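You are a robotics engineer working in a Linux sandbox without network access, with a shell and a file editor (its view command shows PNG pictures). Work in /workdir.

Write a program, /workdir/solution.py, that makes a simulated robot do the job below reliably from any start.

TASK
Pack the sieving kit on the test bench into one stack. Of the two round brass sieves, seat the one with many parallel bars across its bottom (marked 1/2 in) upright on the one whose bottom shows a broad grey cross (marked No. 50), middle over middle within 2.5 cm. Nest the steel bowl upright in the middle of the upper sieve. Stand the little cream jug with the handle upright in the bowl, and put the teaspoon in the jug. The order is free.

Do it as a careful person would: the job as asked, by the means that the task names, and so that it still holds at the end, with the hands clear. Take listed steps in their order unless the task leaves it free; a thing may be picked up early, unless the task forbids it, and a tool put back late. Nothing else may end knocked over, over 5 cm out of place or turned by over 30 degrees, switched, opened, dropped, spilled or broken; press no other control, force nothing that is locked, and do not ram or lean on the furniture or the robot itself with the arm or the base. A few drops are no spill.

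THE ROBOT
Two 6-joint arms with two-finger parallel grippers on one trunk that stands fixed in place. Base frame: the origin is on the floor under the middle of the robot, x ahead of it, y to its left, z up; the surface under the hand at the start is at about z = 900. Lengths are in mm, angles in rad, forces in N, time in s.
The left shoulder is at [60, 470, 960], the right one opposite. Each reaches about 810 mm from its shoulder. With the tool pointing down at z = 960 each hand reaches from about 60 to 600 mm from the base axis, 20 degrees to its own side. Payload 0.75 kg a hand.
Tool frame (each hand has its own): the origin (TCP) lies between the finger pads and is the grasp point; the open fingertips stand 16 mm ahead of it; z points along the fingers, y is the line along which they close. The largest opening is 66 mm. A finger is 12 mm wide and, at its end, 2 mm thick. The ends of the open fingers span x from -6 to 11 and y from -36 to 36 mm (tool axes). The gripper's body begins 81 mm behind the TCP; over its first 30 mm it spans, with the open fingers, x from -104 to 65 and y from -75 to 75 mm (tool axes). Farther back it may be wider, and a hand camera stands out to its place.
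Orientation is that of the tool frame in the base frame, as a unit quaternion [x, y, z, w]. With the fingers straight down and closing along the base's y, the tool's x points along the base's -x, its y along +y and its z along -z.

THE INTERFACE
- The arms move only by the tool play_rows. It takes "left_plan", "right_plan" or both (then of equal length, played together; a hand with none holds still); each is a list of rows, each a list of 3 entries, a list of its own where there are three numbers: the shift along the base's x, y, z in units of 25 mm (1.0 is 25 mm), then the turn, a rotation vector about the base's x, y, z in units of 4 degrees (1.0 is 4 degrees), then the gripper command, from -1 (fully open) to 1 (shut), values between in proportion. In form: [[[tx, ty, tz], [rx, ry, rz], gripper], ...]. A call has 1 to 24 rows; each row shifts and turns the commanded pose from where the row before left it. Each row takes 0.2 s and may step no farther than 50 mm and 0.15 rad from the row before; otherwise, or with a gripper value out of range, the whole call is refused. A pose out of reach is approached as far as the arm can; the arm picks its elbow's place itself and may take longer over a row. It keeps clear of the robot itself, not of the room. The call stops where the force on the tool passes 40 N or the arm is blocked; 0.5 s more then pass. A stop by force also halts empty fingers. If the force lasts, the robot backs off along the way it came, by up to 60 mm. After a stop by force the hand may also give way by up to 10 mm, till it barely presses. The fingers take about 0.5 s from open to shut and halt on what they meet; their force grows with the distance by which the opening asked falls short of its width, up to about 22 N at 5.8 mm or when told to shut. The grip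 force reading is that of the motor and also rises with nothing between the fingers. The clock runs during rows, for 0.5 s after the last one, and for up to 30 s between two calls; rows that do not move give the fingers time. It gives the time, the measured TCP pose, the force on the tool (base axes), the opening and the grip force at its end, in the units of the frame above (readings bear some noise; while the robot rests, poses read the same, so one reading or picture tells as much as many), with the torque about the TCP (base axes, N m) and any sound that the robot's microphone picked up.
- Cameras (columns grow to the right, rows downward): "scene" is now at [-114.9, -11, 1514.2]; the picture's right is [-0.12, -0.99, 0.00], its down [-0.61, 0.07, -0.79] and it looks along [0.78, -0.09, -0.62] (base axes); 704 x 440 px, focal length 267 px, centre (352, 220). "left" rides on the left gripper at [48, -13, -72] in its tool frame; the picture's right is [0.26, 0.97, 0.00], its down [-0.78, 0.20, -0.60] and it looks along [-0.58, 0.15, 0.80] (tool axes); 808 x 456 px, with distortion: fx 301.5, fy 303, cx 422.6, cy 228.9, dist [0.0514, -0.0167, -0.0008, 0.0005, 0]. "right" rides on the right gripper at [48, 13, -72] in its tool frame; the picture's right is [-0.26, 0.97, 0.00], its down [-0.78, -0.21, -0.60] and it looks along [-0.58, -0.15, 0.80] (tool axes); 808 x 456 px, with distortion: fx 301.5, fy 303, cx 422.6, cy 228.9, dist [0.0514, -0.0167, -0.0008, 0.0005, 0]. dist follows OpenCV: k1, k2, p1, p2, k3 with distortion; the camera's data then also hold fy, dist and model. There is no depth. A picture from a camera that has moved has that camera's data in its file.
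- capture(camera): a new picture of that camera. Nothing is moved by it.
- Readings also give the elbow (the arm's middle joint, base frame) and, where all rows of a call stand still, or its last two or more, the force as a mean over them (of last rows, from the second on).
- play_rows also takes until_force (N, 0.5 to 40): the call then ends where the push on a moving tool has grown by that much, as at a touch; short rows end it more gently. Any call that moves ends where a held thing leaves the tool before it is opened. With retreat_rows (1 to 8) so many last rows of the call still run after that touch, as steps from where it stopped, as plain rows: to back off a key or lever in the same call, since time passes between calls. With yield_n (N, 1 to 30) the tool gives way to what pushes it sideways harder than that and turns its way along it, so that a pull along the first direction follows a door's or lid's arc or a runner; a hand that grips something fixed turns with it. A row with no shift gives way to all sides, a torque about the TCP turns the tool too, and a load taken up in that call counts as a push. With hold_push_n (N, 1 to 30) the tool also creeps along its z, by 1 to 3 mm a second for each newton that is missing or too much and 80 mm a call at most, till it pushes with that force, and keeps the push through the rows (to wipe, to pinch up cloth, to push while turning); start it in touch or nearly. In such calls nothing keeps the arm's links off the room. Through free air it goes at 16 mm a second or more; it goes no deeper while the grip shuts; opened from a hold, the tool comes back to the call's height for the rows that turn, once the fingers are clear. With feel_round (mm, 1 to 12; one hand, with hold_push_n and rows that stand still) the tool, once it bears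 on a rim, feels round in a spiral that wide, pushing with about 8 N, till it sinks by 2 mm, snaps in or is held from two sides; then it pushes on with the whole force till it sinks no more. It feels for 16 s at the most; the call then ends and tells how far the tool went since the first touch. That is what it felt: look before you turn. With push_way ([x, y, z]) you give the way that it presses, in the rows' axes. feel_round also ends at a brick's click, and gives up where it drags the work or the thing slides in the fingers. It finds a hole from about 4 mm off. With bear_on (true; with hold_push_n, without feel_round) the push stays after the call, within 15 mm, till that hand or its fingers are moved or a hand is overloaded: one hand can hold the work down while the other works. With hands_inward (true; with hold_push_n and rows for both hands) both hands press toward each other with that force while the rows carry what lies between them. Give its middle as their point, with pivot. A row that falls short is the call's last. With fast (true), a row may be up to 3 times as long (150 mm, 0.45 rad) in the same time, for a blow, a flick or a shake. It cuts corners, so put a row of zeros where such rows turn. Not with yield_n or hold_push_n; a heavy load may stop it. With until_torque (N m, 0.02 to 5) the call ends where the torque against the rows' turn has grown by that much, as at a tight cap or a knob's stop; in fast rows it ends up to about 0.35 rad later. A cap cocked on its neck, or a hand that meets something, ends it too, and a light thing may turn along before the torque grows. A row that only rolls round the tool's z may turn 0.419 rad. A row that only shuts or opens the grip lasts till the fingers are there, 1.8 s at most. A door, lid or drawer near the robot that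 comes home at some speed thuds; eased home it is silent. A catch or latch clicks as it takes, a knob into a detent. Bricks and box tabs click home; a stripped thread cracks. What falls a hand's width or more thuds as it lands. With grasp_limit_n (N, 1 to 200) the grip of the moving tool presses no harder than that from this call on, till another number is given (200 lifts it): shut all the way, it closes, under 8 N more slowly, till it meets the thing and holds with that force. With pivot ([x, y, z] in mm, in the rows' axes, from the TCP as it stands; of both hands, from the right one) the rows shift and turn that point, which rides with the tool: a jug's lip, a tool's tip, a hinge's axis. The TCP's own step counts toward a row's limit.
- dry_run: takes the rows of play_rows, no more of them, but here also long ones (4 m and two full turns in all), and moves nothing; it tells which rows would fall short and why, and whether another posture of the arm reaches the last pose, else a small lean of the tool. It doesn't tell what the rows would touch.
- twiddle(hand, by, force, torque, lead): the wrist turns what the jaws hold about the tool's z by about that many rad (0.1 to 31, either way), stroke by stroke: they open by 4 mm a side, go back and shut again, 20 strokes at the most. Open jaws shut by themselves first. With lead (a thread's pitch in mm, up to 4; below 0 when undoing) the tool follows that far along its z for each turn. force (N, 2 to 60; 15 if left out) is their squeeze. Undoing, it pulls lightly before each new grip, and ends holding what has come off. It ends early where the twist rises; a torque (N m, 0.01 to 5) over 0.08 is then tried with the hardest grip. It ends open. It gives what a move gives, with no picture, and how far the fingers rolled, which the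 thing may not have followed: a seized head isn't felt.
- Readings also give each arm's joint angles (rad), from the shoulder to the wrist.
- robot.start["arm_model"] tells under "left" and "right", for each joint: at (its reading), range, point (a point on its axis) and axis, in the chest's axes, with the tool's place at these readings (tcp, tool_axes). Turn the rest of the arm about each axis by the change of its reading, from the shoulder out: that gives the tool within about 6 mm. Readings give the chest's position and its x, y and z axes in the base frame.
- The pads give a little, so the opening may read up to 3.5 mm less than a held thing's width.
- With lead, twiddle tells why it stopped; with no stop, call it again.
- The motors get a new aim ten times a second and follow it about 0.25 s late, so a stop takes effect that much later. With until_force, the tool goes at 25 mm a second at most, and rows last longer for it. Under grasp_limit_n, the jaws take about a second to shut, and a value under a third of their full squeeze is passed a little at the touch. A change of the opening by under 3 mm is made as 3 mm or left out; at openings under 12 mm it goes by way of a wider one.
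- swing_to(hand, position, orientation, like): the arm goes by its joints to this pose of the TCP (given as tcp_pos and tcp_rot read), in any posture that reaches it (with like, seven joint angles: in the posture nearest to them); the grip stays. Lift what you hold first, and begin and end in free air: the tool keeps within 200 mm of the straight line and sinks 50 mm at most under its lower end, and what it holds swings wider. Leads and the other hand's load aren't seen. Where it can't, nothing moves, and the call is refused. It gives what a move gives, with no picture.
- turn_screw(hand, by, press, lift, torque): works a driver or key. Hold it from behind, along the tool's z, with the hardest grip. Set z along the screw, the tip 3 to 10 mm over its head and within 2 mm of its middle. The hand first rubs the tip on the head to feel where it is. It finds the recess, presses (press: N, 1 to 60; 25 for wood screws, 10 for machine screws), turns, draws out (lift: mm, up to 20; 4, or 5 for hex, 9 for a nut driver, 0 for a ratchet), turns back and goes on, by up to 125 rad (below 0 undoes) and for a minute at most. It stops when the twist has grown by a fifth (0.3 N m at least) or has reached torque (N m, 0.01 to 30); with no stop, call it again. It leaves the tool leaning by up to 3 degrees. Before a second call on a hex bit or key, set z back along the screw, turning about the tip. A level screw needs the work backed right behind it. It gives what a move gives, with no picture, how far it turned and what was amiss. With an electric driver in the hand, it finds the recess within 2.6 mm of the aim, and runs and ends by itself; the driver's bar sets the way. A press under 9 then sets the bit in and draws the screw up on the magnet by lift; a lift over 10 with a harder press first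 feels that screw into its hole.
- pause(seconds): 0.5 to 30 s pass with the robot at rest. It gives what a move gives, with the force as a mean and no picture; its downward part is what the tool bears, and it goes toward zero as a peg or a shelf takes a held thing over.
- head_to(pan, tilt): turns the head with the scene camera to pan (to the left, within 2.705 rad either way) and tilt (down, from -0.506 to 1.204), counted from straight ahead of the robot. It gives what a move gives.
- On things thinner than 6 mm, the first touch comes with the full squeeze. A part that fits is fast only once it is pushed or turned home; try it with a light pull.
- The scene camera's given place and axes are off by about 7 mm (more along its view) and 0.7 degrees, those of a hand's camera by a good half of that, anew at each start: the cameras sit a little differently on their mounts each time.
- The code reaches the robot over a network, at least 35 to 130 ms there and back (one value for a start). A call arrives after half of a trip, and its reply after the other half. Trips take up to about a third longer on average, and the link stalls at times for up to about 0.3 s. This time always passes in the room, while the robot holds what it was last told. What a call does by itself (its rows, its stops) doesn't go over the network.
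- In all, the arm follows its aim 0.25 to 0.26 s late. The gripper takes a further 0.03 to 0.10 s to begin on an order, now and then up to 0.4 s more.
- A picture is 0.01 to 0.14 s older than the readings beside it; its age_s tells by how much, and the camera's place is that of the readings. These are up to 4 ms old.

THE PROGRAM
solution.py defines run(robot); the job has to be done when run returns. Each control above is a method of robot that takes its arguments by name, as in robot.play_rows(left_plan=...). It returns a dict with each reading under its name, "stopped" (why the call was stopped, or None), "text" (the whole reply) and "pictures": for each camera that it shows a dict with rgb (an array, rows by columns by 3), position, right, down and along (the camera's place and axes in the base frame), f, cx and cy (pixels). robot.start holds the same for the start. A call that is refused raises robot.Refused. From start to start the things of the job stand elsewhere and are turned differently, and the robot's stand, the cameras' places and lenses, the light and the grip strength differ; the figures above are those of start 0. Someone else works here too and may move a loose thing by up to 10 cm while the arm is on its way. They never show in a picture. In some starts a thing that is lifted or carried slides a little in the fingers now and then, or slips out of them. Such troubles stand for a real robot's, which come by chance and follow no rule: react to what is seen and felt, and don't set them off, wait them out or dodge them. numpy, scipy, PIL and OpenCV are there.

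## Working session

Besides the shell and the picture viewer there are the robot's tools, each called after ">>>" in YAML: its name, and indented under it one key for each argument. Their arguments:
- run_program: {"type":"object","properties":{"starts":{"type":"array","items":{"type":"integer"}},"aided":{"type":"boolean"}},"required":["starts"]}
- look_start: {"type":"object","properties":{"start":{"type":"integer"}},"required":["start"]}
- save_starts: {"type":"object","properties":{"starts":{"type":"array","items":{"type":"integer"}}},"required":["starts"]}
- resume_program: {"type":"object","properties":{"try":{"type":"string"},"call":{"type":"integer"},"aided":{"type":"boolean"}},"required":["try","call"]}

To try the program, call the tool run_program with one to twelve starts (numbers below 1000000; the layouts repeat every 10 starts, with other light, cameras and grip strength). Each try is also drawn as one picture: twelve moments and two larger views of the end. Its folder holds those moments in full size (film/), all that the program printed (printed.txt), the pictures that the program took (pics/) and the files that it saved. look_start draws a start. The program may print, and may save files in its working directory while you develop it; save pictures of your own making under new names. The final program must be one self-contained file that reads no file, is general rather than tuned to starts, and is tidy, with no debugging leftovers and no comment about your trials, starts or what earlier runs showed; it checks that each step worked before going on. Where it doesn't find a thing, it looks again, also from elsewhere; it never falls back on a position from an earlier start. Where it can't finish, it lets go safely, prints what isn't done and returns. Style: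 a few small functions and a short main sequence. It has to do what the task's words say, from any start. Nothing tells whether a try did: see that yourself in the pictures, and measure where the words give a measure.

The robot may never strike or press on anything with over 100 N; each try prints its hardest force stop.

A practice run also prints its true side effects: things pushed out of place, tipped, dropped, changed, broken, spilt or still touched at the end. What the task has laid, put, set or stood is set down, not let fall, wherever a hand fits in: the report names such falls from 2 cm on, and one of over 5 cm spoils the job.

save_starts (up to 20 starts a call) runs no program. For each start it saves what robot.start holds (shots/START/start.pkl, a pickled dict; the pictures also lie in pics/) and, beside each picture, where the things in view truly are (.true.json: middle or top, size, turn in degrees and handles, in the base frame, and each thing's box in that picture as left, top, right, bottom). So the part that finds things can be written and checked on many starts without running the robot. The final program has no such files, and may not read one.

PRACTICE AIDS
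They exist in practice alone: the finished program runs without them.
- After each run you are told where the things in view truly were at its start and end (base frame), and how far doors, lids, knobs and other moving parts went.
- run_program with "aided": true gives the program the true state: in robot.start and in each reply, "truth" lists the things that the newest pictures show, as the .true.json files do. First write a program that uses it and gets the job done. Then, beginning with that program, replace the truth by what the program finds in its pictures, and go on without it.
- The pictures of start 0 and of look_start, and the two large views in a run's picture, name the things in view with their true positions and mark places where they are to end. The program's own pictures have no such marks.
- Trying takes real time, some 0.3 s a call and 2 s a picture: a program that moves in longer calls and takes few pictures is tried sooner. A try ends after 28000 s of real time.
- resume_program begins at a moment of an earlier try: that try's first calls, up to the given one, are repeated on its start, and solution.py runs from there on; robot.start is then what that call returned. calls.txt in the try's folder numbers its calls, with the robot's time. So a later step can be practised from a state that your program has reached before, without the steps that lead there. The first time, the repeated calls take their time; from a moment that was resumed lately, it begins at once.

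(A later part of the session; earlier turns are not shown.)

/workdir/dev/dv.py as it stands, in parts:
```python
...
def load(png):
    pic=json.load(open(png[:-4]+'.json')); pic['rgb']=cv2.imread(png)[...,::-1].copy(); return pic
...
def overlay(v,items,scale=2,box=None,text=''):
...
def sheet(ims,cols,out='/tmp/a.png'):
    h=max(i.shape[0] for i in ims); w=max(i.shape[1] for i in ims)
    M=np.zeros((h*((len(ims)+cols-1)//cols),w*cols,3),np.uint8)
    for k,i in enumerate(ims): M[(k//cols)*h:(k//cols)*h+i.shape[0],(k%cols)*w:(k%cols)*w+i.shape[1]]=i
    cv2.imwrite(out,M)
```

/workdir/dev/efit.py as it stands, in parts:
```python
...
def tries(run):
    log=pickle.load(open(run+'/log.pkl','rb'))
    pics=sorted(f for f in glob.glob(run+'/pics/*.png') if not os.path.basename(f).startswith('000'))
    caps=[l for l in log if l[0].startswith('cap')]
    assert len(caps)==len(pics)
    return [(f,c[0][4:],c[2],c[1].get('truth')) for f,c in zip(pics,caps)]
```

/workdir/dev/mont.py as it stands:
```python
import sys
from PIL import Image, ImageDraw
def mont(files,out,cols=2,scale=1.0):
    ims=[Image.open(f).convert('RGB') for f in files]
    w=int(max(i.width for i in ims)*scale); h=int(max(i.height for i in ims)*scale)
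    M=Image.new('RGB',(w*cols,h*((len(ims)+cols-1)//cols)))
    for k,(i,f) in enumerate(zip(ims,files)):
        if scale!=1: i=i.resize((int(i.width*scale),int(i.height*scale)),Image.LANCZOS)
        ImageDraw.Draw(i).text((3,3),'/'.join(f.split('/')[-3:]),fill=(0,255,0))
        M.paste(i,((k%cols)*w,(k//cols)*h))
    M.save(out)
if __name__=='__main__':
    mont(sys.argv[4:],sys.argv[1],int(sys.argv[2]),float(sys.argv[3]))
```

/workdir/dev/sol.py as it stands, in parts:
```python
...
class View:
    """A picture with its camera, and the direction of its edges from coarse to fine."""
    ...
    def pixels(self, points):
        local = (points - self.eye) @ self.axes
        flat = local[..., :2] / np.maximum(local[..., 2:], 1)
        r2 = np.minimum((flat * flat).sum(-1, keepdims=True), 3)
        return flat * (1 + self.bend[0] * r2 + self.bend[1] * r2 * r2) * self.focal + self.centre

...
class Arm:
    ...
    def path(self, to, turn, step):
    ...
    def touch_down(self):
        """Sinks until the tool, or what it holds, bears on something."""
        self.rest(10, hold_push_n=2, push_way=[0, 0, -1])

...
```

>>> run_program:
  starts: [0]
  aided: true

```text
start 0: the program ran to its end; ended at 33 s after 21 calls; force stops 0; side effects: none; picture: runs/014_start0/film.png
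truly, at the start (base frame, mm): test sieve middle [447.0, 255.0, 926.0], turned 179.0 degrees; test sieve middle [450.0, 13.0, 926.0], turned 0.0 degrees; weighing bowl middle [445.0, -297.0, 930.0], turned 0.0 degrees; creamer jug middle [412.0, -200.0, 937.0], turned 0.0 degrees; teaspoon middle [410.0, -115.0, 907.0], turned 0.0 degrees; gauge plunger middle [655.0, -50.0, 1093.0], slid to -0.0 (shut 0.0, open 75.0); bench balance tare key middle [549.0, -405.0, 938.0], slid to -0.0 (shut 0.0, open 3.0); hot plate dial middle [584.0, 235.0, 939.0], turned to 0.0 degrees (shut 0.0, open 140.0)
truly, at the end (base frame, mm): test sieve middle [447.0, 255.0, 926.0], turned 179.0 degrees; test sieve middle [450.0, 13.0, 926.0], turned 0.0 degrees; weighing bowl middle [445.0, -297.0, 930.0], turned 0.0 degrees; creamer jug middle [412.0, -200.0, 937.0], turned 0.0 degrees; teaspoon middle [410.0, -115.0, 907.0], turned 0.0 degrees; bags drawer middle [490.0, -150.0, 696.0], slid to 0.0 (shut 0.0, open 368.0); core height gauge middle [680.0, -50.0, 1040.0], turned -90.0 degrees; bench balance tare key middle [549.0, -405.0, 938.0], slid to -0.0 (shut 0.0, open 3.0); gauge plunger middle [655.0, -50.0, 1093.0], slid to -0.0 (shut 0.0, open 75.0); bench balance middle [660.0, -340.0, 929.0], turned -90.0 degrees
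truly, parts that move: gauge plunger slides from 0 (shut) to 75 (open) mm: -0 at the start, -0 to -0 on the way, -0 at the end; bench balance tare key slides from 0 (shut) to 3 (open) mm: -0 at the start, -0 to -0 on the way, -0 at the end; hot plate dial turns from 0 (shut) to 140 (open) degrees: 0 at the start, 0 to 0 on the way, 0 at the end; sample oven power switch turns from -12 (shut) to 12 (open) degrees: -12 at the start, -12 to -12 on the way, -12 at the end; sample oven door turns from 0 (shut) to 110 (open) degrees: 0 at the start, 0 to 0 on the way, 0 at the end; bags drawer slides from 0 (shut) to 368 (open) mm: 0 at the start, 0 to 0 on the way, 0 at the end
sol.Setback: the fingers missed the teaspoon
['#21 the fingers missed the teaspoon']
```

```bash
cd /workdir; tail -n +9 runs/014_start0/notes.txt | cut -c1-200; python3 dev/mont.py /tmp/a.png 2 0.8 runs/014_start0/v*r.jpg runs/014_start0/v*l.jpg; python3 -c "
import pickle,numpy as np
L=pickle.load(open('runs/014_start0/log.pkl','rb'))
for k,kw,r in L:
    if 'hold_push_n' in kw: print(r['text'])
"
```

```text
== put_spoon ['right', 'left']
 #5 l d [  29 -422  -34] at [ 276   56 1125] F [-7 13 -8] gap 66.0  
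    find ['s6'] jug q0.82 [ 410 -198  900] d[0 0 0] lean [ 0  0 15] ERR [11  2  0] true [ 398 -200  900] tilt 0 yaw 0.0
    find ['l7'] jug q0.70 [ 420 -235  887] d[ 10 -37 -13] lean [-2  0 15] ERR [ 21 -35 -12] true [ 398 -200  900] tilt 0 yaw 0.0
 #8 r d [ 170  365 -101] at [ 417 -110 1058] F [-15 -17  -9] gap 66.0  
 #9 r d [  5   0 -43] at [ 424 -102 1003] F [14 17  5] gap 66.0  
 #10 r d [-2 -7 12] at [ 425 -109 1010] F [16 20  4] gap 66.0  
    find ['r11'] teaspoon q0.38 [ 409 -116  899] d[-3 -7 -1] lean [ 0  0 -1] ERR [-1 -1 -1] true [ 410 -115  907] tilt 0 yaw 0.0
 #12 r d [-66  -6  -8] at [ 362 -117 1007] F [13 17  4] gap 27.9  
 #13 r d [ -3   1 -55] at [ 356 -118  959] F [10 10  3] gap 27.9  
 #14 r d [ 4  3 -7] at [ 356 -116  958] F [-10 -14  -4] gap 27.9  
 #15 r d [ 3  1 -6] at [ 359 -114  952] F [-10 -13  -4] gap 27.9  
    find ['r16'] teaspoon q0.67 [ 409 -117  900] d[ 0 -1  0] lean [ 0  0 -1] ERR [-1 -2  0] true [ 410 -115  907] tilt 0 yaw 0.0
 #17 r d [  0  -2 -13] at [ 361 -115  942] F [1 3 5] gap 24.1  
 #18 r d [ -1  -1 -13] at [ 360 -116  931] F [1 2 6] gap 24.1  
 #19 r PUSH 2.5s [0 0 0] at [ 360 -116  923] F [1 2 6] gap 24.1  
 #20 r d [-1  0  1] at [ 360 -117  923] F [-4 -4  2] gap 24.1  
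 #21 r d [0 0 0] at [ 360 -119  921] F [ -8 -11  -1] gap 0.0  
!! SETBACK ('the fingers missed the teaspoon',)
Traceback (most recent call last):
  File "/workdir/dev/spy.py", line 63, in run
  File "/workdir/dev/sol.py", line 627, in run
  File "/workdir/dev/spy.py", line 49, in g
  File "/workdir/dev/sol.py", line 584, in put_spoon
  File "/workdir/dev/sol.py", line 563, in take_spoon
  File "/workdir/dev/sol.py", line 524, in close_on
sol.Setback: the fingers missed the teaspoon

time: 30.9
left_tcp_pos: [276.0, 51.8, 1127.2]
left_tcp_rot: [0.578, 0.792, -0.117, 0.158]
left_contact_force: [-2.9, 6.3, -2.0]
left_mean force: [-3.22, 6.09, -2.28]
left_ft_torque: [0.14, 0.03, 0.01]
left_finger_gap: 66.0
left_grasp_force: 0.2
left_joint angles: [1.061, 0.143, 0.0, 1.216, 0.079, 1.395, -0.199]
left_elbow: [110.2, 381.1, 1248.0]
right_tcp_pos: [359.9, -116.3, 922.6]
right_tcp_rot: [0.996, -0.01, 0.086, -0.004]
right_contact_force: [1.0, 1.6, 5.9]
right_mean force: [1.31, 2.34, 6.07]
right_ft_torque: [-0.21, 0.28, 0.01]
right_finger_gap: 24.1
right_grasp_force: 0.1
right_joint angles: [0.925, 0.351, 0.0, 1.566, -0.148, 1.119, -2.14]
right_elbow: [156.1, -342.9, 1220.9]
right joints allow a turn about the tool's z of: [5.061, -0.873]
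chest position: [0.1, 0.1, 960.0]
chest axes: [[1.0, 0.0, 0.0], [0.0, 1.0, 0.0], [0.0, 0.0, 1.0]]
head pan, tilt: [-0.101, 0.799]
```

View /tmp/a.png

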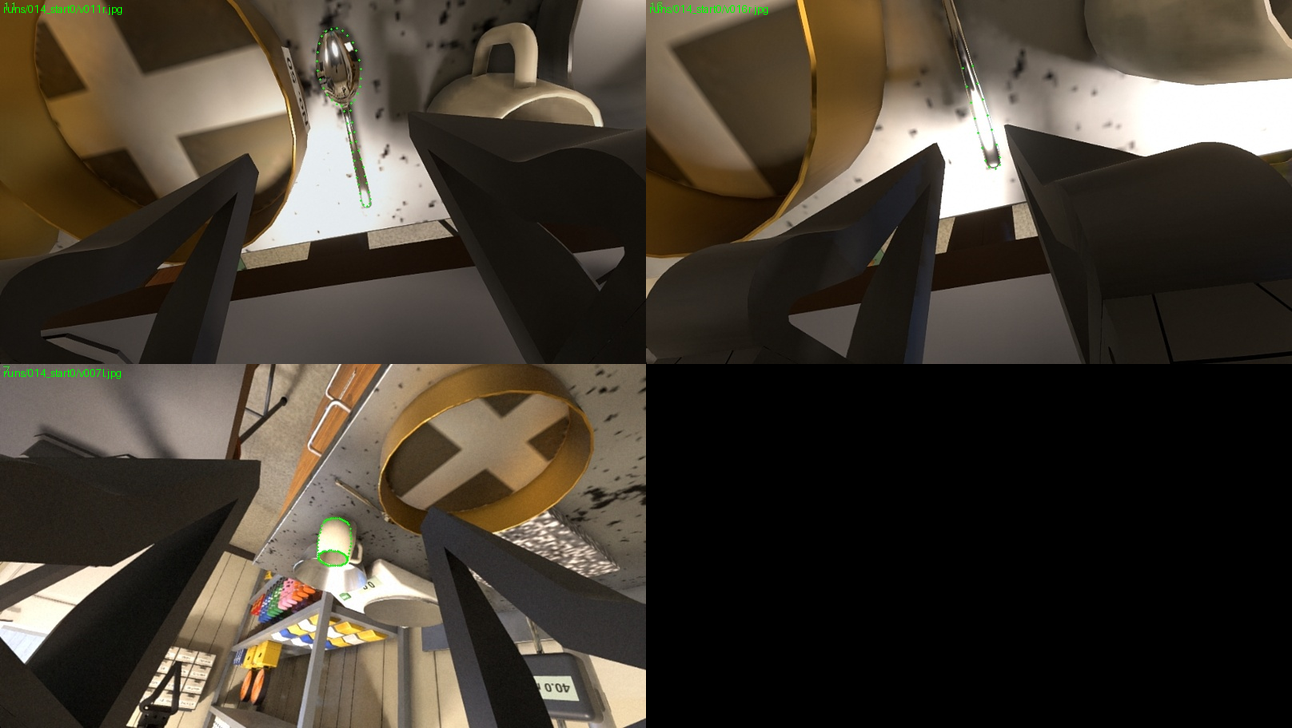

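```bash
cd /workdir; sed -i 's/self.rest(10, hold_push_n=2, push_way=\[0, 0, -1\])/self.rest(14, hold_push_n=5, push_way=[0, 0, -1])/' dev/sol.py; grep -n hold_push dev/sol.py
```

```text
396:        self.rest(14, hold_push_n=5, push_way=[0, 0, -1])
```

>>> run_program:
  starts: [0]
  aided: true

```text
start 0: the program ran to its end; ended at 206 s after 149 calls; force stops 0; side effects: creamer jug is still touched; picture: runs/015_start0/film.png
truly, at the start (base frame, mm): test sieve middle [447.0, 255.0, 926.0], turned 179.0 degrees; test sieve middle [450.0, 13.0, 926.0], turned 0.0 degrees; weighing bowl middle [445.0, -297.0, 930.0], turned 0.0 degrees; creamer jug middle [412.0, -200.0, 937.0], turned 0.0 degrees; teaspoon middle [410.0, -115.0, 907.0], turned 0.0 degrees; gauge plunger middle [655.0, -50.0, 1093.0], slid to -0.0 (shut 0.0, open 75.0); bench balance tare key middle [549.0, -405.0, 938.0], slid to -0.0 (shut 0.0, open 3.0); hot plate dial middle [584.0, 235.0, 939.0], turned to 0.0 degrees (shut 0.0, open 140.0)
truly, at the end (base frame, mm): test sieve middle [406.0, 39.0, 978.0], turned 174.0 degrees; test sieve middle [423.0, 44.0, 926.0], turned -1.0 degrees; weighing bowl middle [409.0, 48.0, 986.0], turned 37.0 degrees; creamer jug middle [411.0, 41.0, 1032.0], turned 20.0 degrees; teaspoon middle [401.0, 66.0, 993.0], turned -102.0 degrees; gauge plunger middle [655.0, -50.0, 1093.0], slid to -0.0 (shut 0.0, open 75.0); hot plate dial middle [584.0, 235.0, 939.0], turned to 0.0 degrees (shut 0.0, open 140.0); core height gauge middle [680.0, -50.0, 1040.0], turned -90.0 degrees; pan of damp stone middle [410.0, 490.0, 952.0], turned -87.0 degrees; pan of damp stone middle [410.0, 490.0, 917.0], turned -90.0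 degrees; bags drawer middle [490.0, -150.0, 696.0], slid to 0.0 (shut 0.0, open 368.0); hot plate middle [710.0, 280.0, 942.0], turned -90.0 degrees; sample cup middle [560.0, 490.0, 955.0], turned 0.0 degrees
truly, parts that move: gauge plunger slides from 0 (shut) to 75 (open) mm: -0 at the start, -0 to -0 on the way, -0 at the end; bench balance tare key slides from 0 (shut) to 3 (open) mm: -0 at the start, -0 to -0 on the way, -0 at the end; hot plate dial turns from 0 (shut) to 140 (open) degrees: 0 at the start, 0 to 0 on the way, 0 at the end; sample oven power switch turns from -12 (shut) to 12 (open) degrees: -12 at the start, -12 to -12 on the way, -12 at the end; sample oven door turns from 0 (shut) to 110 (open) degrees: 0 at the start, 0 to 0 on the way, 0 at the end; bags drawer slides from 0 (shut) to 368 (open) mm: 0 at the start, 0 to 0 on the way, 0 at the end
sol.Setback: the jug is not where it was expected
['#149 the jug is not where it was expected']
```

```bash
cd /workdir; tail -n +21 runs/015_start0/notes.txt | grep -v '^  File' | sed 's/  */ /g; s/\[ /[/g' | cut -c1-170
```

```text
 find ['r16'] teaspoon q0.70 [409 -117 900] d[-3 -1 0] lean [0 0 -1] ERR [-1 -2 0] true [410 -115 907] tilt 0 yaw 0.0
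 #17 r d [-1 -4 -12] at [363 -115 941] F [3 5 6] gap 24.1 
 #18 r d [-2 -1 -12] at [363 -118 930] F [4 3 6] gap 24.1 
 #19 r PUSH 3.4s [0 0 0] at [363 -117 917] F [-1 -1 13] gap 23.5 
 #20 r d [-2 1 1] at [363 -118 917] F [-3 -6 6] gap 23.5 
 #21 r d [0 0 0] at [362 -117 917] F [-3 -4 6] gap 7.5 
 #22 r d [0 0 110] at [362 -117 1001] F [2 0 -8] gap 7.5 
 #23 r d [51 -70 134] at [418 -185 1144] F [14 5 3] gap 7.5 
 #24 r d [2 -3 6] at [420 -187 1149] F [15 6 5] gap 7.5 
 find ['s25', 'l26'] jug q0.75 [409 -198 900] d[0 0 0] lean [0 0 0] ERR [11 2 0] true [398 -200 900] tilt 0 yaw 0.0
 find ['s25', 'l26'] teaspoon q0.43 [408 -152 1115] d[-13 33 19] lean [64 -35 -116] ERR [-14 32 17] true [419 -190 1100] tilt 75 yaw -116.0
 #27 r d [8 -36 -20] at [426 -221 1131] F [13 6 3] gap 7.5 
 #28 r d [3 -2 -27] at [423 -226 1116] F [1 0 5] gap 7.5 
 find ['s29', 'l30'] jug q0.75 [409 -198 900] d[0 0 0] lean [0 0 0] ERR [11 2 0] true [398 -200 900] tilt 0 yaw 0.0
 find ['s29', 'l30'] teaspoon q0.40 [399 -154 1102] d[-13 33 17] lean [70 -39 -117] ERR [-26 64 38] true [422 -224 1065] tilt 80 yaw -129.0
 #31 r d [18 -30 -40] at [443 -255 1079] F [0 2 5] gap 7.5 
 find ['s32', 'l33'] jug q0.76 [409 -198 900] d[0 0 0] lean [0 0 0] ERR [11 2 0] true [398 -200 900] tilt 0 yaw 0.0
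 find ['s32', 'l33'] teaspoon q0.31 [414 -158 1099] d[-4 26 35] lean [69 -35 -111] ERR [-28 91 74] true [439 -255 1027] tilt 78 yaw -138.0
 #34 r d [-5 -27 -69] at [440 -282 1021] F [5 4 14] gap 7.5 
 #35 r d [-2 -1 -41] at [436 -284 971] F [1 2 7] gap 7.5 
 #36 r d [2 1 -22] at [440 -283 960] F [-2 1 20] gap 7.5 
 find ['s37', 'l38'] jug q0.79 [410 -199 900] d[0 -1 0] lean [0 0 0] ERR [11 1 1] true [398 -200 900] tilt 0 yaw 0.0
== let_go ['right']
 #39 r d [0 0 0] at [440 -285 954] F [3 -1 13] gap 30.3 
 #40 r d [-6 -10 4] at [435 -290 954] F [13 6 5] gap 30.3 
 #41 r d [-10 -18 11] at [422 -311 953] F [12 4 -4] gap 30.3 
 #42 r d [-17 -29 26] at [407 -343 978] F [13 1 -6] gap 30.3 
 find ['s43', 'l44'] jug q0.78 [410 -199 900] d[0 0 0] lean [0 0 0] ERR [11 1 1] true [398 -200 900] tilt 0 yaw 0.0
== survey []
 #45 l d [-26 419 34] at [253 468 1165] F [-2 -1 -9] gap 66.0 
 #46 r d [0 0 112] at [407 -344 1084] F [2 -1 -9] gap 30.3 
 #47 r d [-157 -127 76] at [249 -465 1173] F [-8 2 -12] gap 66.0 
 scan ['s49'] 1/2 in sieve q0.71 [457 266 900] lean [0 0 0] ERR [10 11 0] true [447 255 900] tilt 0 yaw 179.0
 scan ['s49'] No. 50 sieve q0.71 [430 51 900] lean [0 0 0] ERR [7 7 0] true [423 44 900] tilt 0 yaw -1.0
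 scan ['s49'] jug q0.82 [410 -198 900] lean [0 0 0] ERR [11 2 0] true [398 -200 900] tilt 0 yaw 0.0
 scan ['s49'] bowl q0.59 [389 -366 900] lean [0 0 0] ERR [8 0 0] true [381 -366 900] tilt 0 yaw 16.0
== stack ['left', 'right', '1/2 in sieve', 'No. 50 sieve']
 #50 r d [18 288 -43] at [268 -185 1128] F [-6 -10 -8] gap 66.0 
 find ['s51'] No. 50 sieve q0.73 [429 51 900] d[-1 0 0] lean [0 0 0] ERR [6 7 0] true [423 44 900] tilt 0 yaw -1.0
 find ['r52'] No. 50 sieve q0.78 [423 43 897] d[-6 -8 -3] lean [0 0 0] ERR [0 -1 -3] true [423 44 900] tilt 0 yaw -1.0
 plan ((0, -99, 30), array([0., -80., -80.]))
 #53 l d [190 -119 -47] at [436 350 1118] F [-15 5 -12] gap 66.0 
 #54 l d [6 0 -48] at [445 349 1071] F [6 -3 7] gap 66.0 
 find ['l55'] 1/2 in sieve q0.66 [454 266 891] d[-3 0 -9] lean [4 -2 0] ERR [7 11 -9] true [447 255 900] tilt 0 yaw 179.0
 #56 l d [-112 -115 -45] at [336 235 1019] F [11 -11 4] gap 66.0 
 #57 l d [4 0 -38] at [337 235 988] F [3 -4 6] gap 40.1 
 #58 l d [3 0 -7] at [340 236 981] F [-3 2 3] gap 40.1 
 find ['l59'] 1/2 in sieve q0.29 [451 243 898] d[4 -10 1] lean [0 0 0] ERR [4 -12 -2] true [447 255 900] tilt 0 yaw 179.0
 #60 l d [6 -12 -11] at [345 227 966] F [-8 10 -1] gap 40.1 
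 #61 l d [5 -2 -18] at [352 220 954] F [2 -2 7] gap 40.1 
 #62 l d [1 5 -26] at [353 225 927] F [1 -2 6] gap 40.1 
 #63 l d [0 0 0] at [354 226 926] F [1 -1 8] gap 3.7 
 #64 l d [0 0 89] at [351 227 992] F [1 -1 -14] gap 3.7 
 #65 l d [2 -2 23] at [354 224 1015] F [1 -2 -15] gap 3.7 
 #66 l d [-23 -190 0] at [333 35 1025] F [-10 22 -14] gap 3.7 
 find ['s67', 'r68'] No. 50 sieve q0.53 [429 51 900] d[0 0 0] lean [0 0 0] ERR [6 7 0] true [423 44 900] tilt 0 yaw -1.0
 find ['s67', 'r68'] 1/2 in sieve q0.31 [441 61 1008] d[10 9 8] lean [-2 -4 0] ERR [11 7 -1] true [430 54 1009] tilt 4 yaw 172.0
 #69 l d [-11 -10 -19] at [324 27 1007] F [-12 24 -13] gap 3.7 
 find ['s70', 'r71'] No. 50 sieve q0.47 [429 52 900] d[0 1 0] lean [0 0 0] ERR [6 8 0] true [423 44 900] tilt 0 yaw -1.0
 find ['s70', 'r71'] 1/2 in sieve q0.34 [429 54 987] d[-2 1 3] lean [2 0 0] ERR [8 8 1] true [421 46 986] tilt 2 yaw 172.0
 #72 l d [1 -1 -22] at [323 24 977] F [7 -16 1] gap 3.7 
 find ['s73', 'r74'] No. 50 sieve q0.44 [429 51 900] d[0 -1 0] lean [0 0 0] ERR [6 7 0] true [423 44 900] tilt 0 yaw -1.0
 find ['s73', 'r74'] 1/2 in sieve q0.30 [424 49 956] d[-4 -1 1] lean [1 1 0] ERR [3 7 2] true [421 42 954] tilt 1 yaw 172.0
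 #75 l PUSH 4.8s [0 0 0] at [324 24 975] F [7 -13 5] gap 3.7 
 find ['s76', 'r77'] No. 50 sieve q0.43 [429 51 900] d[0 0 0] lean [0 0 0] ERR [6 7 0] true [423 44 900] tilt 0 yaw -1.0
 find ['s76', 'r77'] 1/2 in sieve q0.32 [426 51 953] d[2 2 0] lean [0 1 0] ERR [5 8 1] true [421 43 952] tilt 0 yaw 172.0
== let_go ['left']
 #78 l d [0 0 0] at [324 24 975] F [8 -16 4] gap 39.8 
 #79 l d [-2 0 12] at [324 25 983] F [-5 9 -7] gap 39.8 
 #80 l d [-3 -2 22] at [322 23 1008] F [-5 14 -8] gap 39.8 
 #81 l d [-6 -1 37] at [316 22 1054] F [-12 25 -13] gap 39.8 
== survey []
 #82 l d [0 0 36] at [315 19 1090] F [-8 17 -8] gap 39.8 
 #83 l d [-65 451 70] at [255 472 1162] F [8 -1 4] gap 65.6 
 #84 r d [-18 -289 31] at [249 -467 1160] F [-5 1 -11] gap 66.0 
 scan ['s86'] 1/2 in sieve q0.73 [429 50 952] lean [0 0 0] ERR [8 7 0] true [421 43 952] tilt 0 yaw 172.0
 scan ['s86'] No. 50 sieve q0.68 [430 50 900] lean [0 0 0] ERR [7 6 0] true [423 44 900] tilt 0 yaw -1.0
 scan ['s86'] jug q0.82 [410 -198 900] lean [0 0 0] ERR [11 2 0] true [398 -200 900] tilt 0 yaw 0.0
 scan ['s86'] bowl q0.59 [389 -366 900] lean [0 0 0] ERR [8 0 0] true [381 -366 900] tilt 0 yaw 16.0
== stack ['right', 'left', 'bowl', '1/2 in sieve']
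 #87 l d [-10 -212 -32] at [241 263 1136] F [0 1 6] gap 65.6 
 find ['s88'] 1/2 in sieve q0.73 [428 50 952] d[-1 0 0] lean [0 0 0] ERR [7 7 0] true [421 43 952] tilt 0 yaw 172.0
 find ['l89'] 1/2 in sieve q0.71 [427 32 957] d[-1 -19 5] lean [-2 0 0] ERR [6 -11 5] true [421 43 952] tilt 0 yaw 172.0
 plan ((0, 73, 50), array([30., 70., 90.]))
 #90 r d [93 -26 -42] at [339 -493 1119] F [-9 7 -9] gap 66.0 
 #91 r d [3 -1 -49] at [345 -497 1074] F [1 1 6] gap 66.0 
 find ['r92'] bowl q0.56 [384 -366 901] d[-5 -1 1] lean [0 -1 0] ERR [3 0 2] true [381 -366 900] tilt 0 yaw 16.0
 #93 r d [-74 116 -41] at [272 -380 1027] F [11 -1 6] gap 66.0 
 #94 r d [17 17 -31] at [286 -365 1002] F [0 -3 6] gap 29.9 
 #95 r d [3 1 -7] at [289 -363 994] F [-2 1 6] gap 29.9 
 find ['r96'] bowl q0.45 [378 -368 899] d[-3 0 0] lean [0 1 0] ERR [-3 -2 0] true [381 -366 900] tilt 0 yaw 16.0
 #97 r d [5 4 -8] at [295 -359 986] F [-2 -4 4] gap 29.9 
 #98 r d [9 9 -18] at [304 -350 968] F [1 -2 8] gap 29.9 
 #99 r d [8 7 -17] at [312 -344 952] F [0 -1 8] gap 29.9 
 #100 r d [0 0 0] at [312 -343 950] F [0 -2 6] gap 2.7 
 #101 r d [0 0 138] at [312 -341 1076] F [2 3 -10] gap 2.7 
 #102 r d [31 285 8] at [344 -60 1091] F [-9 -14 -11] gap 3.1 
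 #103 r d [11 107 3] at [356 49 1091] F [-12 -22 -13] gap 3.1 
 find ['s104', 'l105'] 1/2 in sieve q0.52 [428 50 952] d[0 0 0] lean [0 0 0] ERR [7 7 0] true [421 43 952] tilt 0 yaw 172.0
 find ['s104', 'l105'] bowl q0.29 [437 62 1044] d[7 14 1] lean [-1 -2 19] ERR [10 7 1] true [427 55 1042] tilt 2 yaw 36.0
 #106 r d [-7 -13 -30] at [349 42 1040] F [14 24 4] gap 2.7 
 #107 r d [-1 -7 -3] at [348 36 1038] F [12 22 4] gap 2.7 
 find ['s108', 'l109'] 1/2 in sieve q0.39 [428 50 952] d[0 0 0] lean [0 0 0] ERR [7 7 0] true [421 43 952] tilt 0 yaw 172.0
 find ['s108', 'l109'] bowl q0.31 [426 51 988] d[-2 1 1] lean [0 -1 20] ERR [8 9 2] true [418 42 986] tilt 1 yaw 36.0
 #110 r d [3 -1 -18] at [350 33 1022] F [10 18 2] gap 2.7 
 find ['s111', 'l112'] 1/2 in sieve q0.38 [428 51 952] d[0 1 0] lean [0 0 0] ERR [7 8 0] true [421 43 952] tilt 0 yaw 172.0
 find ['s111', 'l112'] bowl q0.34 [427 48 971] d[0 -1 -1] lean [0 -1 20] ERR [7 9 1] true [420 39 970] tilt 1 yaw 36.0
 #113 r PUSH 4.8s [0 0 0] at [350 33 1007] F [8 14 10] gap 3.1 
 find ['s114', 'l115'] 1/2 in sieve q0.35 [428 50 952] d[0 -1 0] lean [0 0 0] ERR [7 7 0] true [421 43 952] tilt 0 yaw 172.0
 find ['s114', 'l115'] bowl q0.34 [427 52 961] d[-1 2 3] lean [2 -4 20] ERR [7 12 3] true [420 40 958] tilt 3 yaw 37.0
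== let_go ['right']
 #116 r d [0 0 0] at [352 32 1011] F [1 0 3] gap 29.2 
 #117 r d [-3 -6 10] at [350 28 1011] F [11 18 5] gap 29.2 
 #118 r d [-5 -12 25] at [343 16 1023] F [11 17 2] gap 29.9 
 #119 r d [-8 -21 45] at [334 -2 1068] F [6 13 0] gap 29.9 
== survey []
 #120 l d [9 209 28] at [250 468 1159] F [-7 -1 -11] gap 65.6 
 #121 r d [0 0 21] at [334 -5 1084] F [0 1 -8] gap 29.9 
 #122 r d [-85 -465 76] at [253 -473 1184] F [0 0 -8] gap 66.0 
 scan ['s124'] 1/2 in sieve q0.67 [413 47 952] lean [0 0 0] ERR [7 8 0] true [406 39 952] tilt 0 yaw 174.0
 scan ['s124'] No. 50 sieve q0.38 [471 62 900] lean [0 0 0] ERR [48 18 0] true [423 44 900] tilt 0 yaw -1.0
 scan ['s124'] jug q0.82 [410 -198 900] lean [0 0 0] ERR [11 2 0] true [398 -200 900] tilt 0 yaw 0.0
 scan ['s124'] bowl q0.51 [418 45 956] lean [0 0 0] ERR [10 8 0] true [408 37 956] tilt 0 yaw 39.0
== stack ['right', 'left', 'jug', 'bowl']
 #125 l d [-13 -210 -31] at [238 263 1133] F [1 1 7] gap 65.6 
 find ['s126'] bowl q0.51 [417 45 956] d[0 0 0] lean [0 0 0] ERR [9 8 1] true [408 37 956] tilt 0 yaw 39.0
 find ['l127'] bowl q0.68 [410 35 955] d[-8 -10 -1] lean [0 -1 0] ERR [2 -2 0] true [408 37 956] tilt 0 yaw 39.0
 plan ((2, 0, 60), array([45., 40., 60.]))
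 #128 r d [100 228 -131] at [349 -250 1060] F [0 -1 6] gap 66.0 
 #129 r d [3 3 -55] at [351 -243 1007] F [0 0 7] gap 66.0 
 find ['r130'] jug q0.68 [397 -205 901] d[-13 -7 1] lean [0 2 0] ERR [-2 -5 1] true [398 -200 900] tilt 0 yaw 0.0
 #131 r d [20 15 -6] at [367 -230 994] F [-10 -6 -3] gap 66.0 
 #132 r d [4 2 7] at [373 -228 1000] F [-9 -7 -4] gap 66.0 
 find ['r133'] jug q0.65 [399 -204 903] d[-1 0 0] lean [0 0 0] ERR [0 -4 3] true [398 -200 900] tilt 0 yaw 0.0
 #134 r d [5 6 -7] at [377 -221 992] F [-11 -6 -2] gap 66.0 
 #135 r d [13 10 -15] at [391 -213 977] F [-10 -8 -2] gap 66.0 
 #136 r d [10 10 -14] at [401 -205 962] F [-9 -8 1] gap 66.0 
 #137 r d [0 0 0] at [402 -204 962] F [-12 -7 2] gap 60.9 
 #138 r d [0 0 149] at [406 -199 1096] F [3 1 -9] gap 60.9 
 #139 r d [-5 -4 16] at [403 -202 1114] F [8 5 -1] gap 60.9 
 #140 r d [11 247 -3] at [412 39 1119] F [-14 -20 -13] gap 60.9 
 find ['s141', 'l142'] bowl q0.54 [417 45 956] d[0 0 0] lean [0 0 0] ERR [9 8 1] true [408 37 956] tilt 0 yaw 39.0
 find ['s141', 'l142'] jug q0.37 [423 55 1057] d[13 16 -2] lean [2 0 20] ERR [13 10 2] true [410 45 1056] tilt 2 yaw 19.0
 #143 r d [-12 -10 -44] at [404 33 1064] F [15 18 6] gap 60.9 
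 #144 r d [-4 -4 -14] at [401 28 1062] F [12 13 9] gap 60.9 
 find ['s145', 'l146'] bowl q0.42 [417 45 956] d[-1 1 0] lean [0 0 0] ERR [9 8 1] true [408 37 956] tilt 0 yaw 39.0
 find ['s145', 'l146'] jug q0.31 [413 41 999] d[-1 -2 0] lean [3 -1 20] ERR [13 9 0] true [400 32 1000] tilt 6 yaw 20.0
 #147 r d [-1 5 -29] at [398 30 1055] F [-1 -6 9] gap 60.9 
 find ['s148', 'l149'] bowl q0.39 [417 56 956] d[1 11 0] lean [0 0 0] ERR [8 8 1] true [409 48 956] tilt 0 yaw 37.0
!! SETBACK ('the jug is not where it was expected',)
 find ['s148', 'l149'] jug q0.22 [406 46 981] d[-4 5 -12] lean [0 -4 20] ERR [8 10 -14] true [398 36 994] tilt 22 yaw 20.0
Traceback (most recent call last):
sol.Setback: the jug is not where it was expected
```

```bash
cd /workdir; python3 - <<'EOF'
import cv2,sys
sys.path.insert(0,'dev'); import dv
d='runs/015_start0/'
ims=[]
for n in (26,30):
    im=cv2.imread(d+'pics/%03d_left.png'%n)[150:400,300:560]; ims.append(cv2.resize(im,None,fx=2,fy=2,interpolation=cv2.INTER_CUBIC)[::-1,::-1])
im=cv2.imread(d+'v026l.jpg')[150:400,300:560]; ims.append(cv2.resize(im,None,fx=2,fy=2)[::-1,::-1])
for n in (25,29):
    im=cv2.imread(d+'pics/%03d_scene.png'%n)[130:255,345:475]; ims.append(cv2.resize(im,None,fx=4,fy=4,interpolation=cv2.INTER_CUBIC))
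im=cv2.imread(d+'v025s.jpg')[20:270,350:610]; ims.append(cv2.resize(im,None,fx=2,fy=2))
dv.sheet(ims,3)
EOF
```

```text
[ WARN:0@0.020] global loadsave.cpp:275 findDecoder imread_('runs/015_start0/pics/026_left.png'): can't open/read file: check file path/integrity
Traceback (most recent call last):
  File "<stdin>", line 6, in <module>
TypeError: 'NoneType' object is not subscriptable
```

View /tmp/a.png

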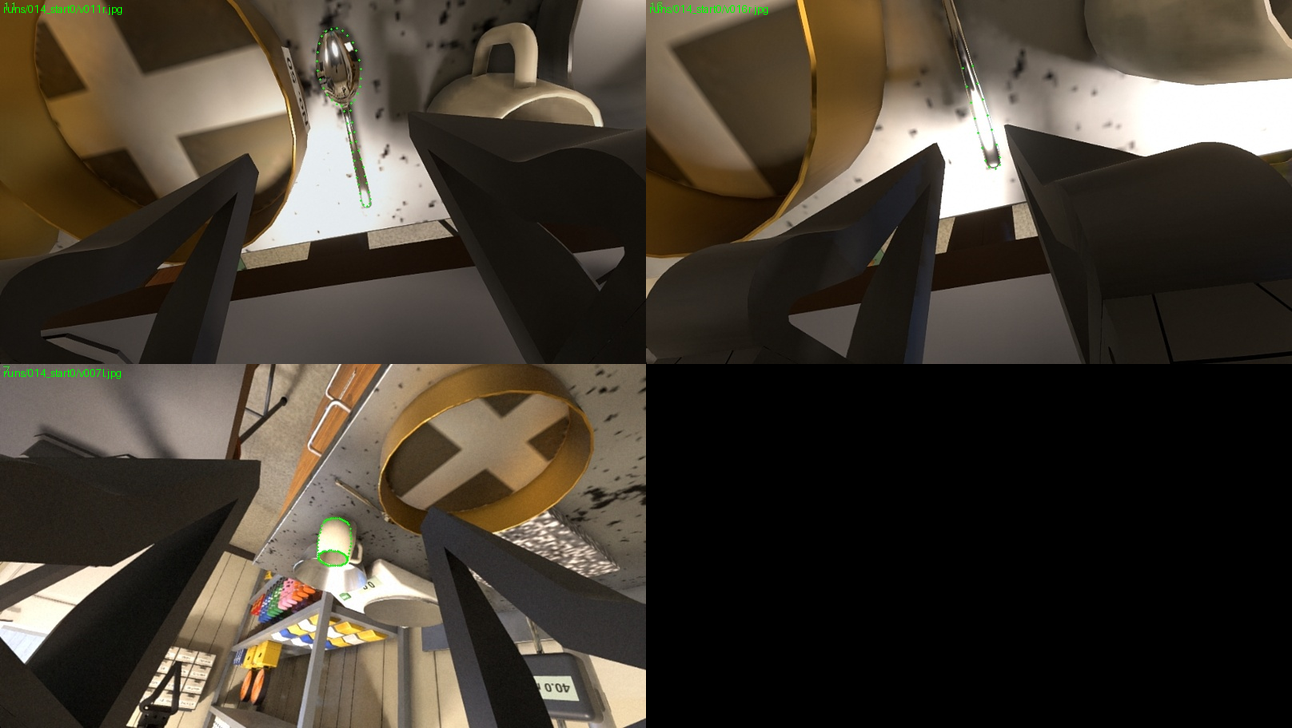

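```bash
cd /workdir; ls runs/015_start0/pics | grep png | head -14 | tr '\n' ' '; python3 - <<'EOF'
import cv2,sys
sys.path.insert(0,'dev'); import dv
d='runs/015_start0/'
ims=[]
for n in (26,30):
    im=cv2.imread(d+'pics/%03d_left.png'%(n+1))[150:400,300:560]; ims.append(cv2.resize(im,None,fx=2,fy=2,interpolation=cv2.INTER_CUBIC)[::-1,::-1])
im=cv2.imread(d+'v026l.jpg')[150:400,300:560]; ims.append(cv2.resize(im,None,fx=2,fy=2)[::-1,::-1])
for n in (25,29):
    im=cv2.imread(d+'pics/%03d_scene.png'%(n+1))[130:255,345:475]; ims.append(cv2.resize(im,None,fx=4,fy=4,interpolation=cv2.INTER_CUBIC))
im=cv2.imread(d+'v025s.jpg')[20:270,350:610]; ims.append(cv2.resize(im,None,fx=2,fy=2))
dv.sheet(ims,3)
EOF
```

```text
000_left.png 000_right.png 000_scene.png 005_scene.png 008_scene.png 009_left.png 014_right.png 020_right.png 031_scene.png 032_left.png 035_scene.png 036_left.png 038_scene.png 039_left.png [ WARN:0@0.011] global loadsave.cpp:275 findDecoder imread_('runs/015_start0/pics/027_left.png'): can't open/read file: check file path/integrity
Traceback (most recent call last):
  File "<stdin>", line 6, in <module>
TypeError: 'NoneType' object is not subscriptable
```

View /tmp/a.png

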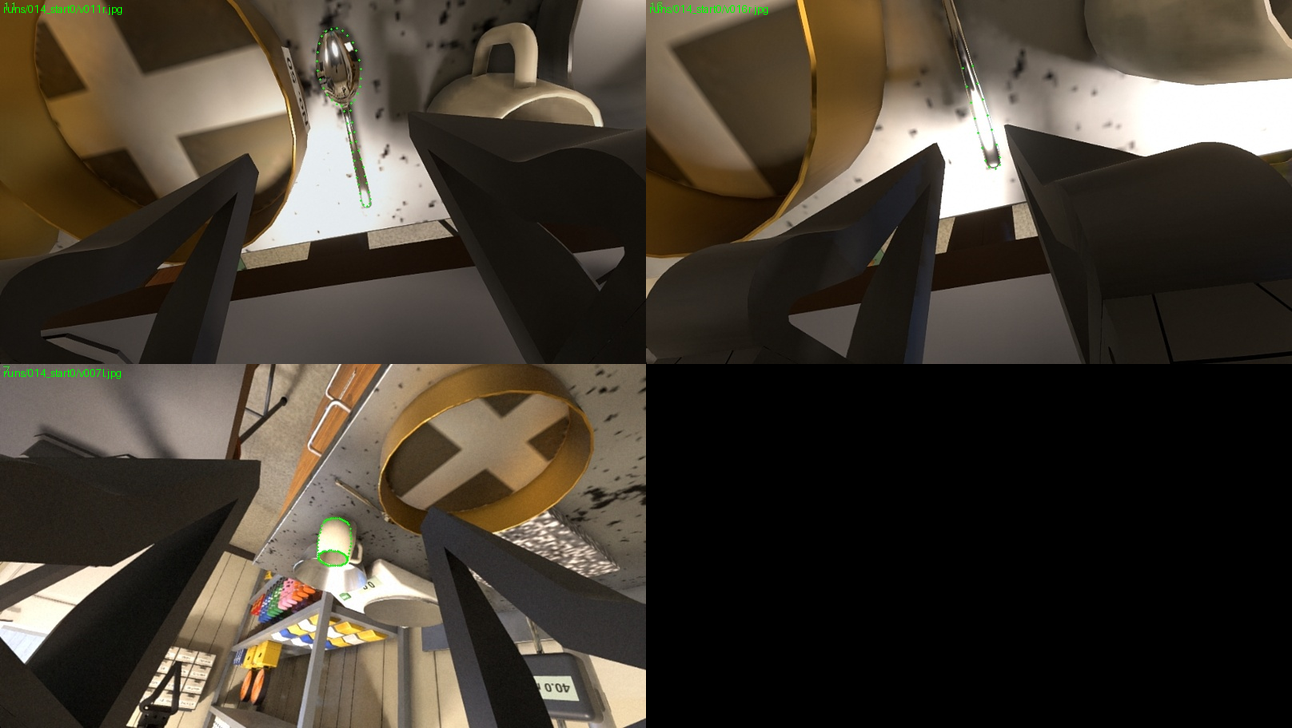

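```bash
cd /workdir; cat >> dev/dv.py <<'EOF'
_M={}
def png(run,n):
    if run not in _M:
        L=pickle.load(open(run+'/log.pkl','rb')); ns=[i for i,c in enumerate(L) if c[0]=='capture']
        fs=sorted(f for f in glob.glob(run+'/pics/*.png') if not os.path.basename(f).startswith('000'))
        assert len(ns)==len(fs),(len(ns),len(fs)); _M[run]=dict(zip(ns,fs))
    return _M[run][n]
def view(run,d):
    import sol
    v=sol.View(load(png(run,d['n'])),d['eye'],d['axes'],d['blurs'],d['hidden']); v.n=d['n']; v.cam=d['cam']; return v
def finds(run): return pickle.load(open(run+'/finds.pkl','rb'))
def around(v,items,point,size,scale,text=''):
    u=v.pixels(np.array(point[:3],float)); h,w=v.rgb.shape[:2]; x=int(np.clip(u[0]-size/2,0,w-size)); y=int(np.clip(u[1]-size/2,0,h-size))
    im=overlay(v,items,scale,(x,y,x+size,y+size))
    if v.cam!='scene': im=im[::-1,::-1].copy()
    cv2.putText(im,text,(3,12),0,0.45,(0,255,0)); return im
EOF
python3 - <<'EOF'
import cv2,sys
sys.path.insert(0,'dev'); import dv,sol
d='runs/015_start0'
F=[f for f in dv.finds(d) if f['shape']=='teaspoon' and len(f['views'])==2]
ims=[]
for k in (1,0):
    for f,items in ((F[0],0),(F[1],0),(F[0],1)):
        v=dv.view(d,f['views'][k]); ims.append(dv.around(v,[(sol.SPOON,f['pose']),(sol.SPOON,f['guess'])] if items else [],[410,-200,1040],*((250,2) if k else (125,4)),str(v.n)))
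dv.sheet(ims,3)
EOF
```

```text
(no output)
```

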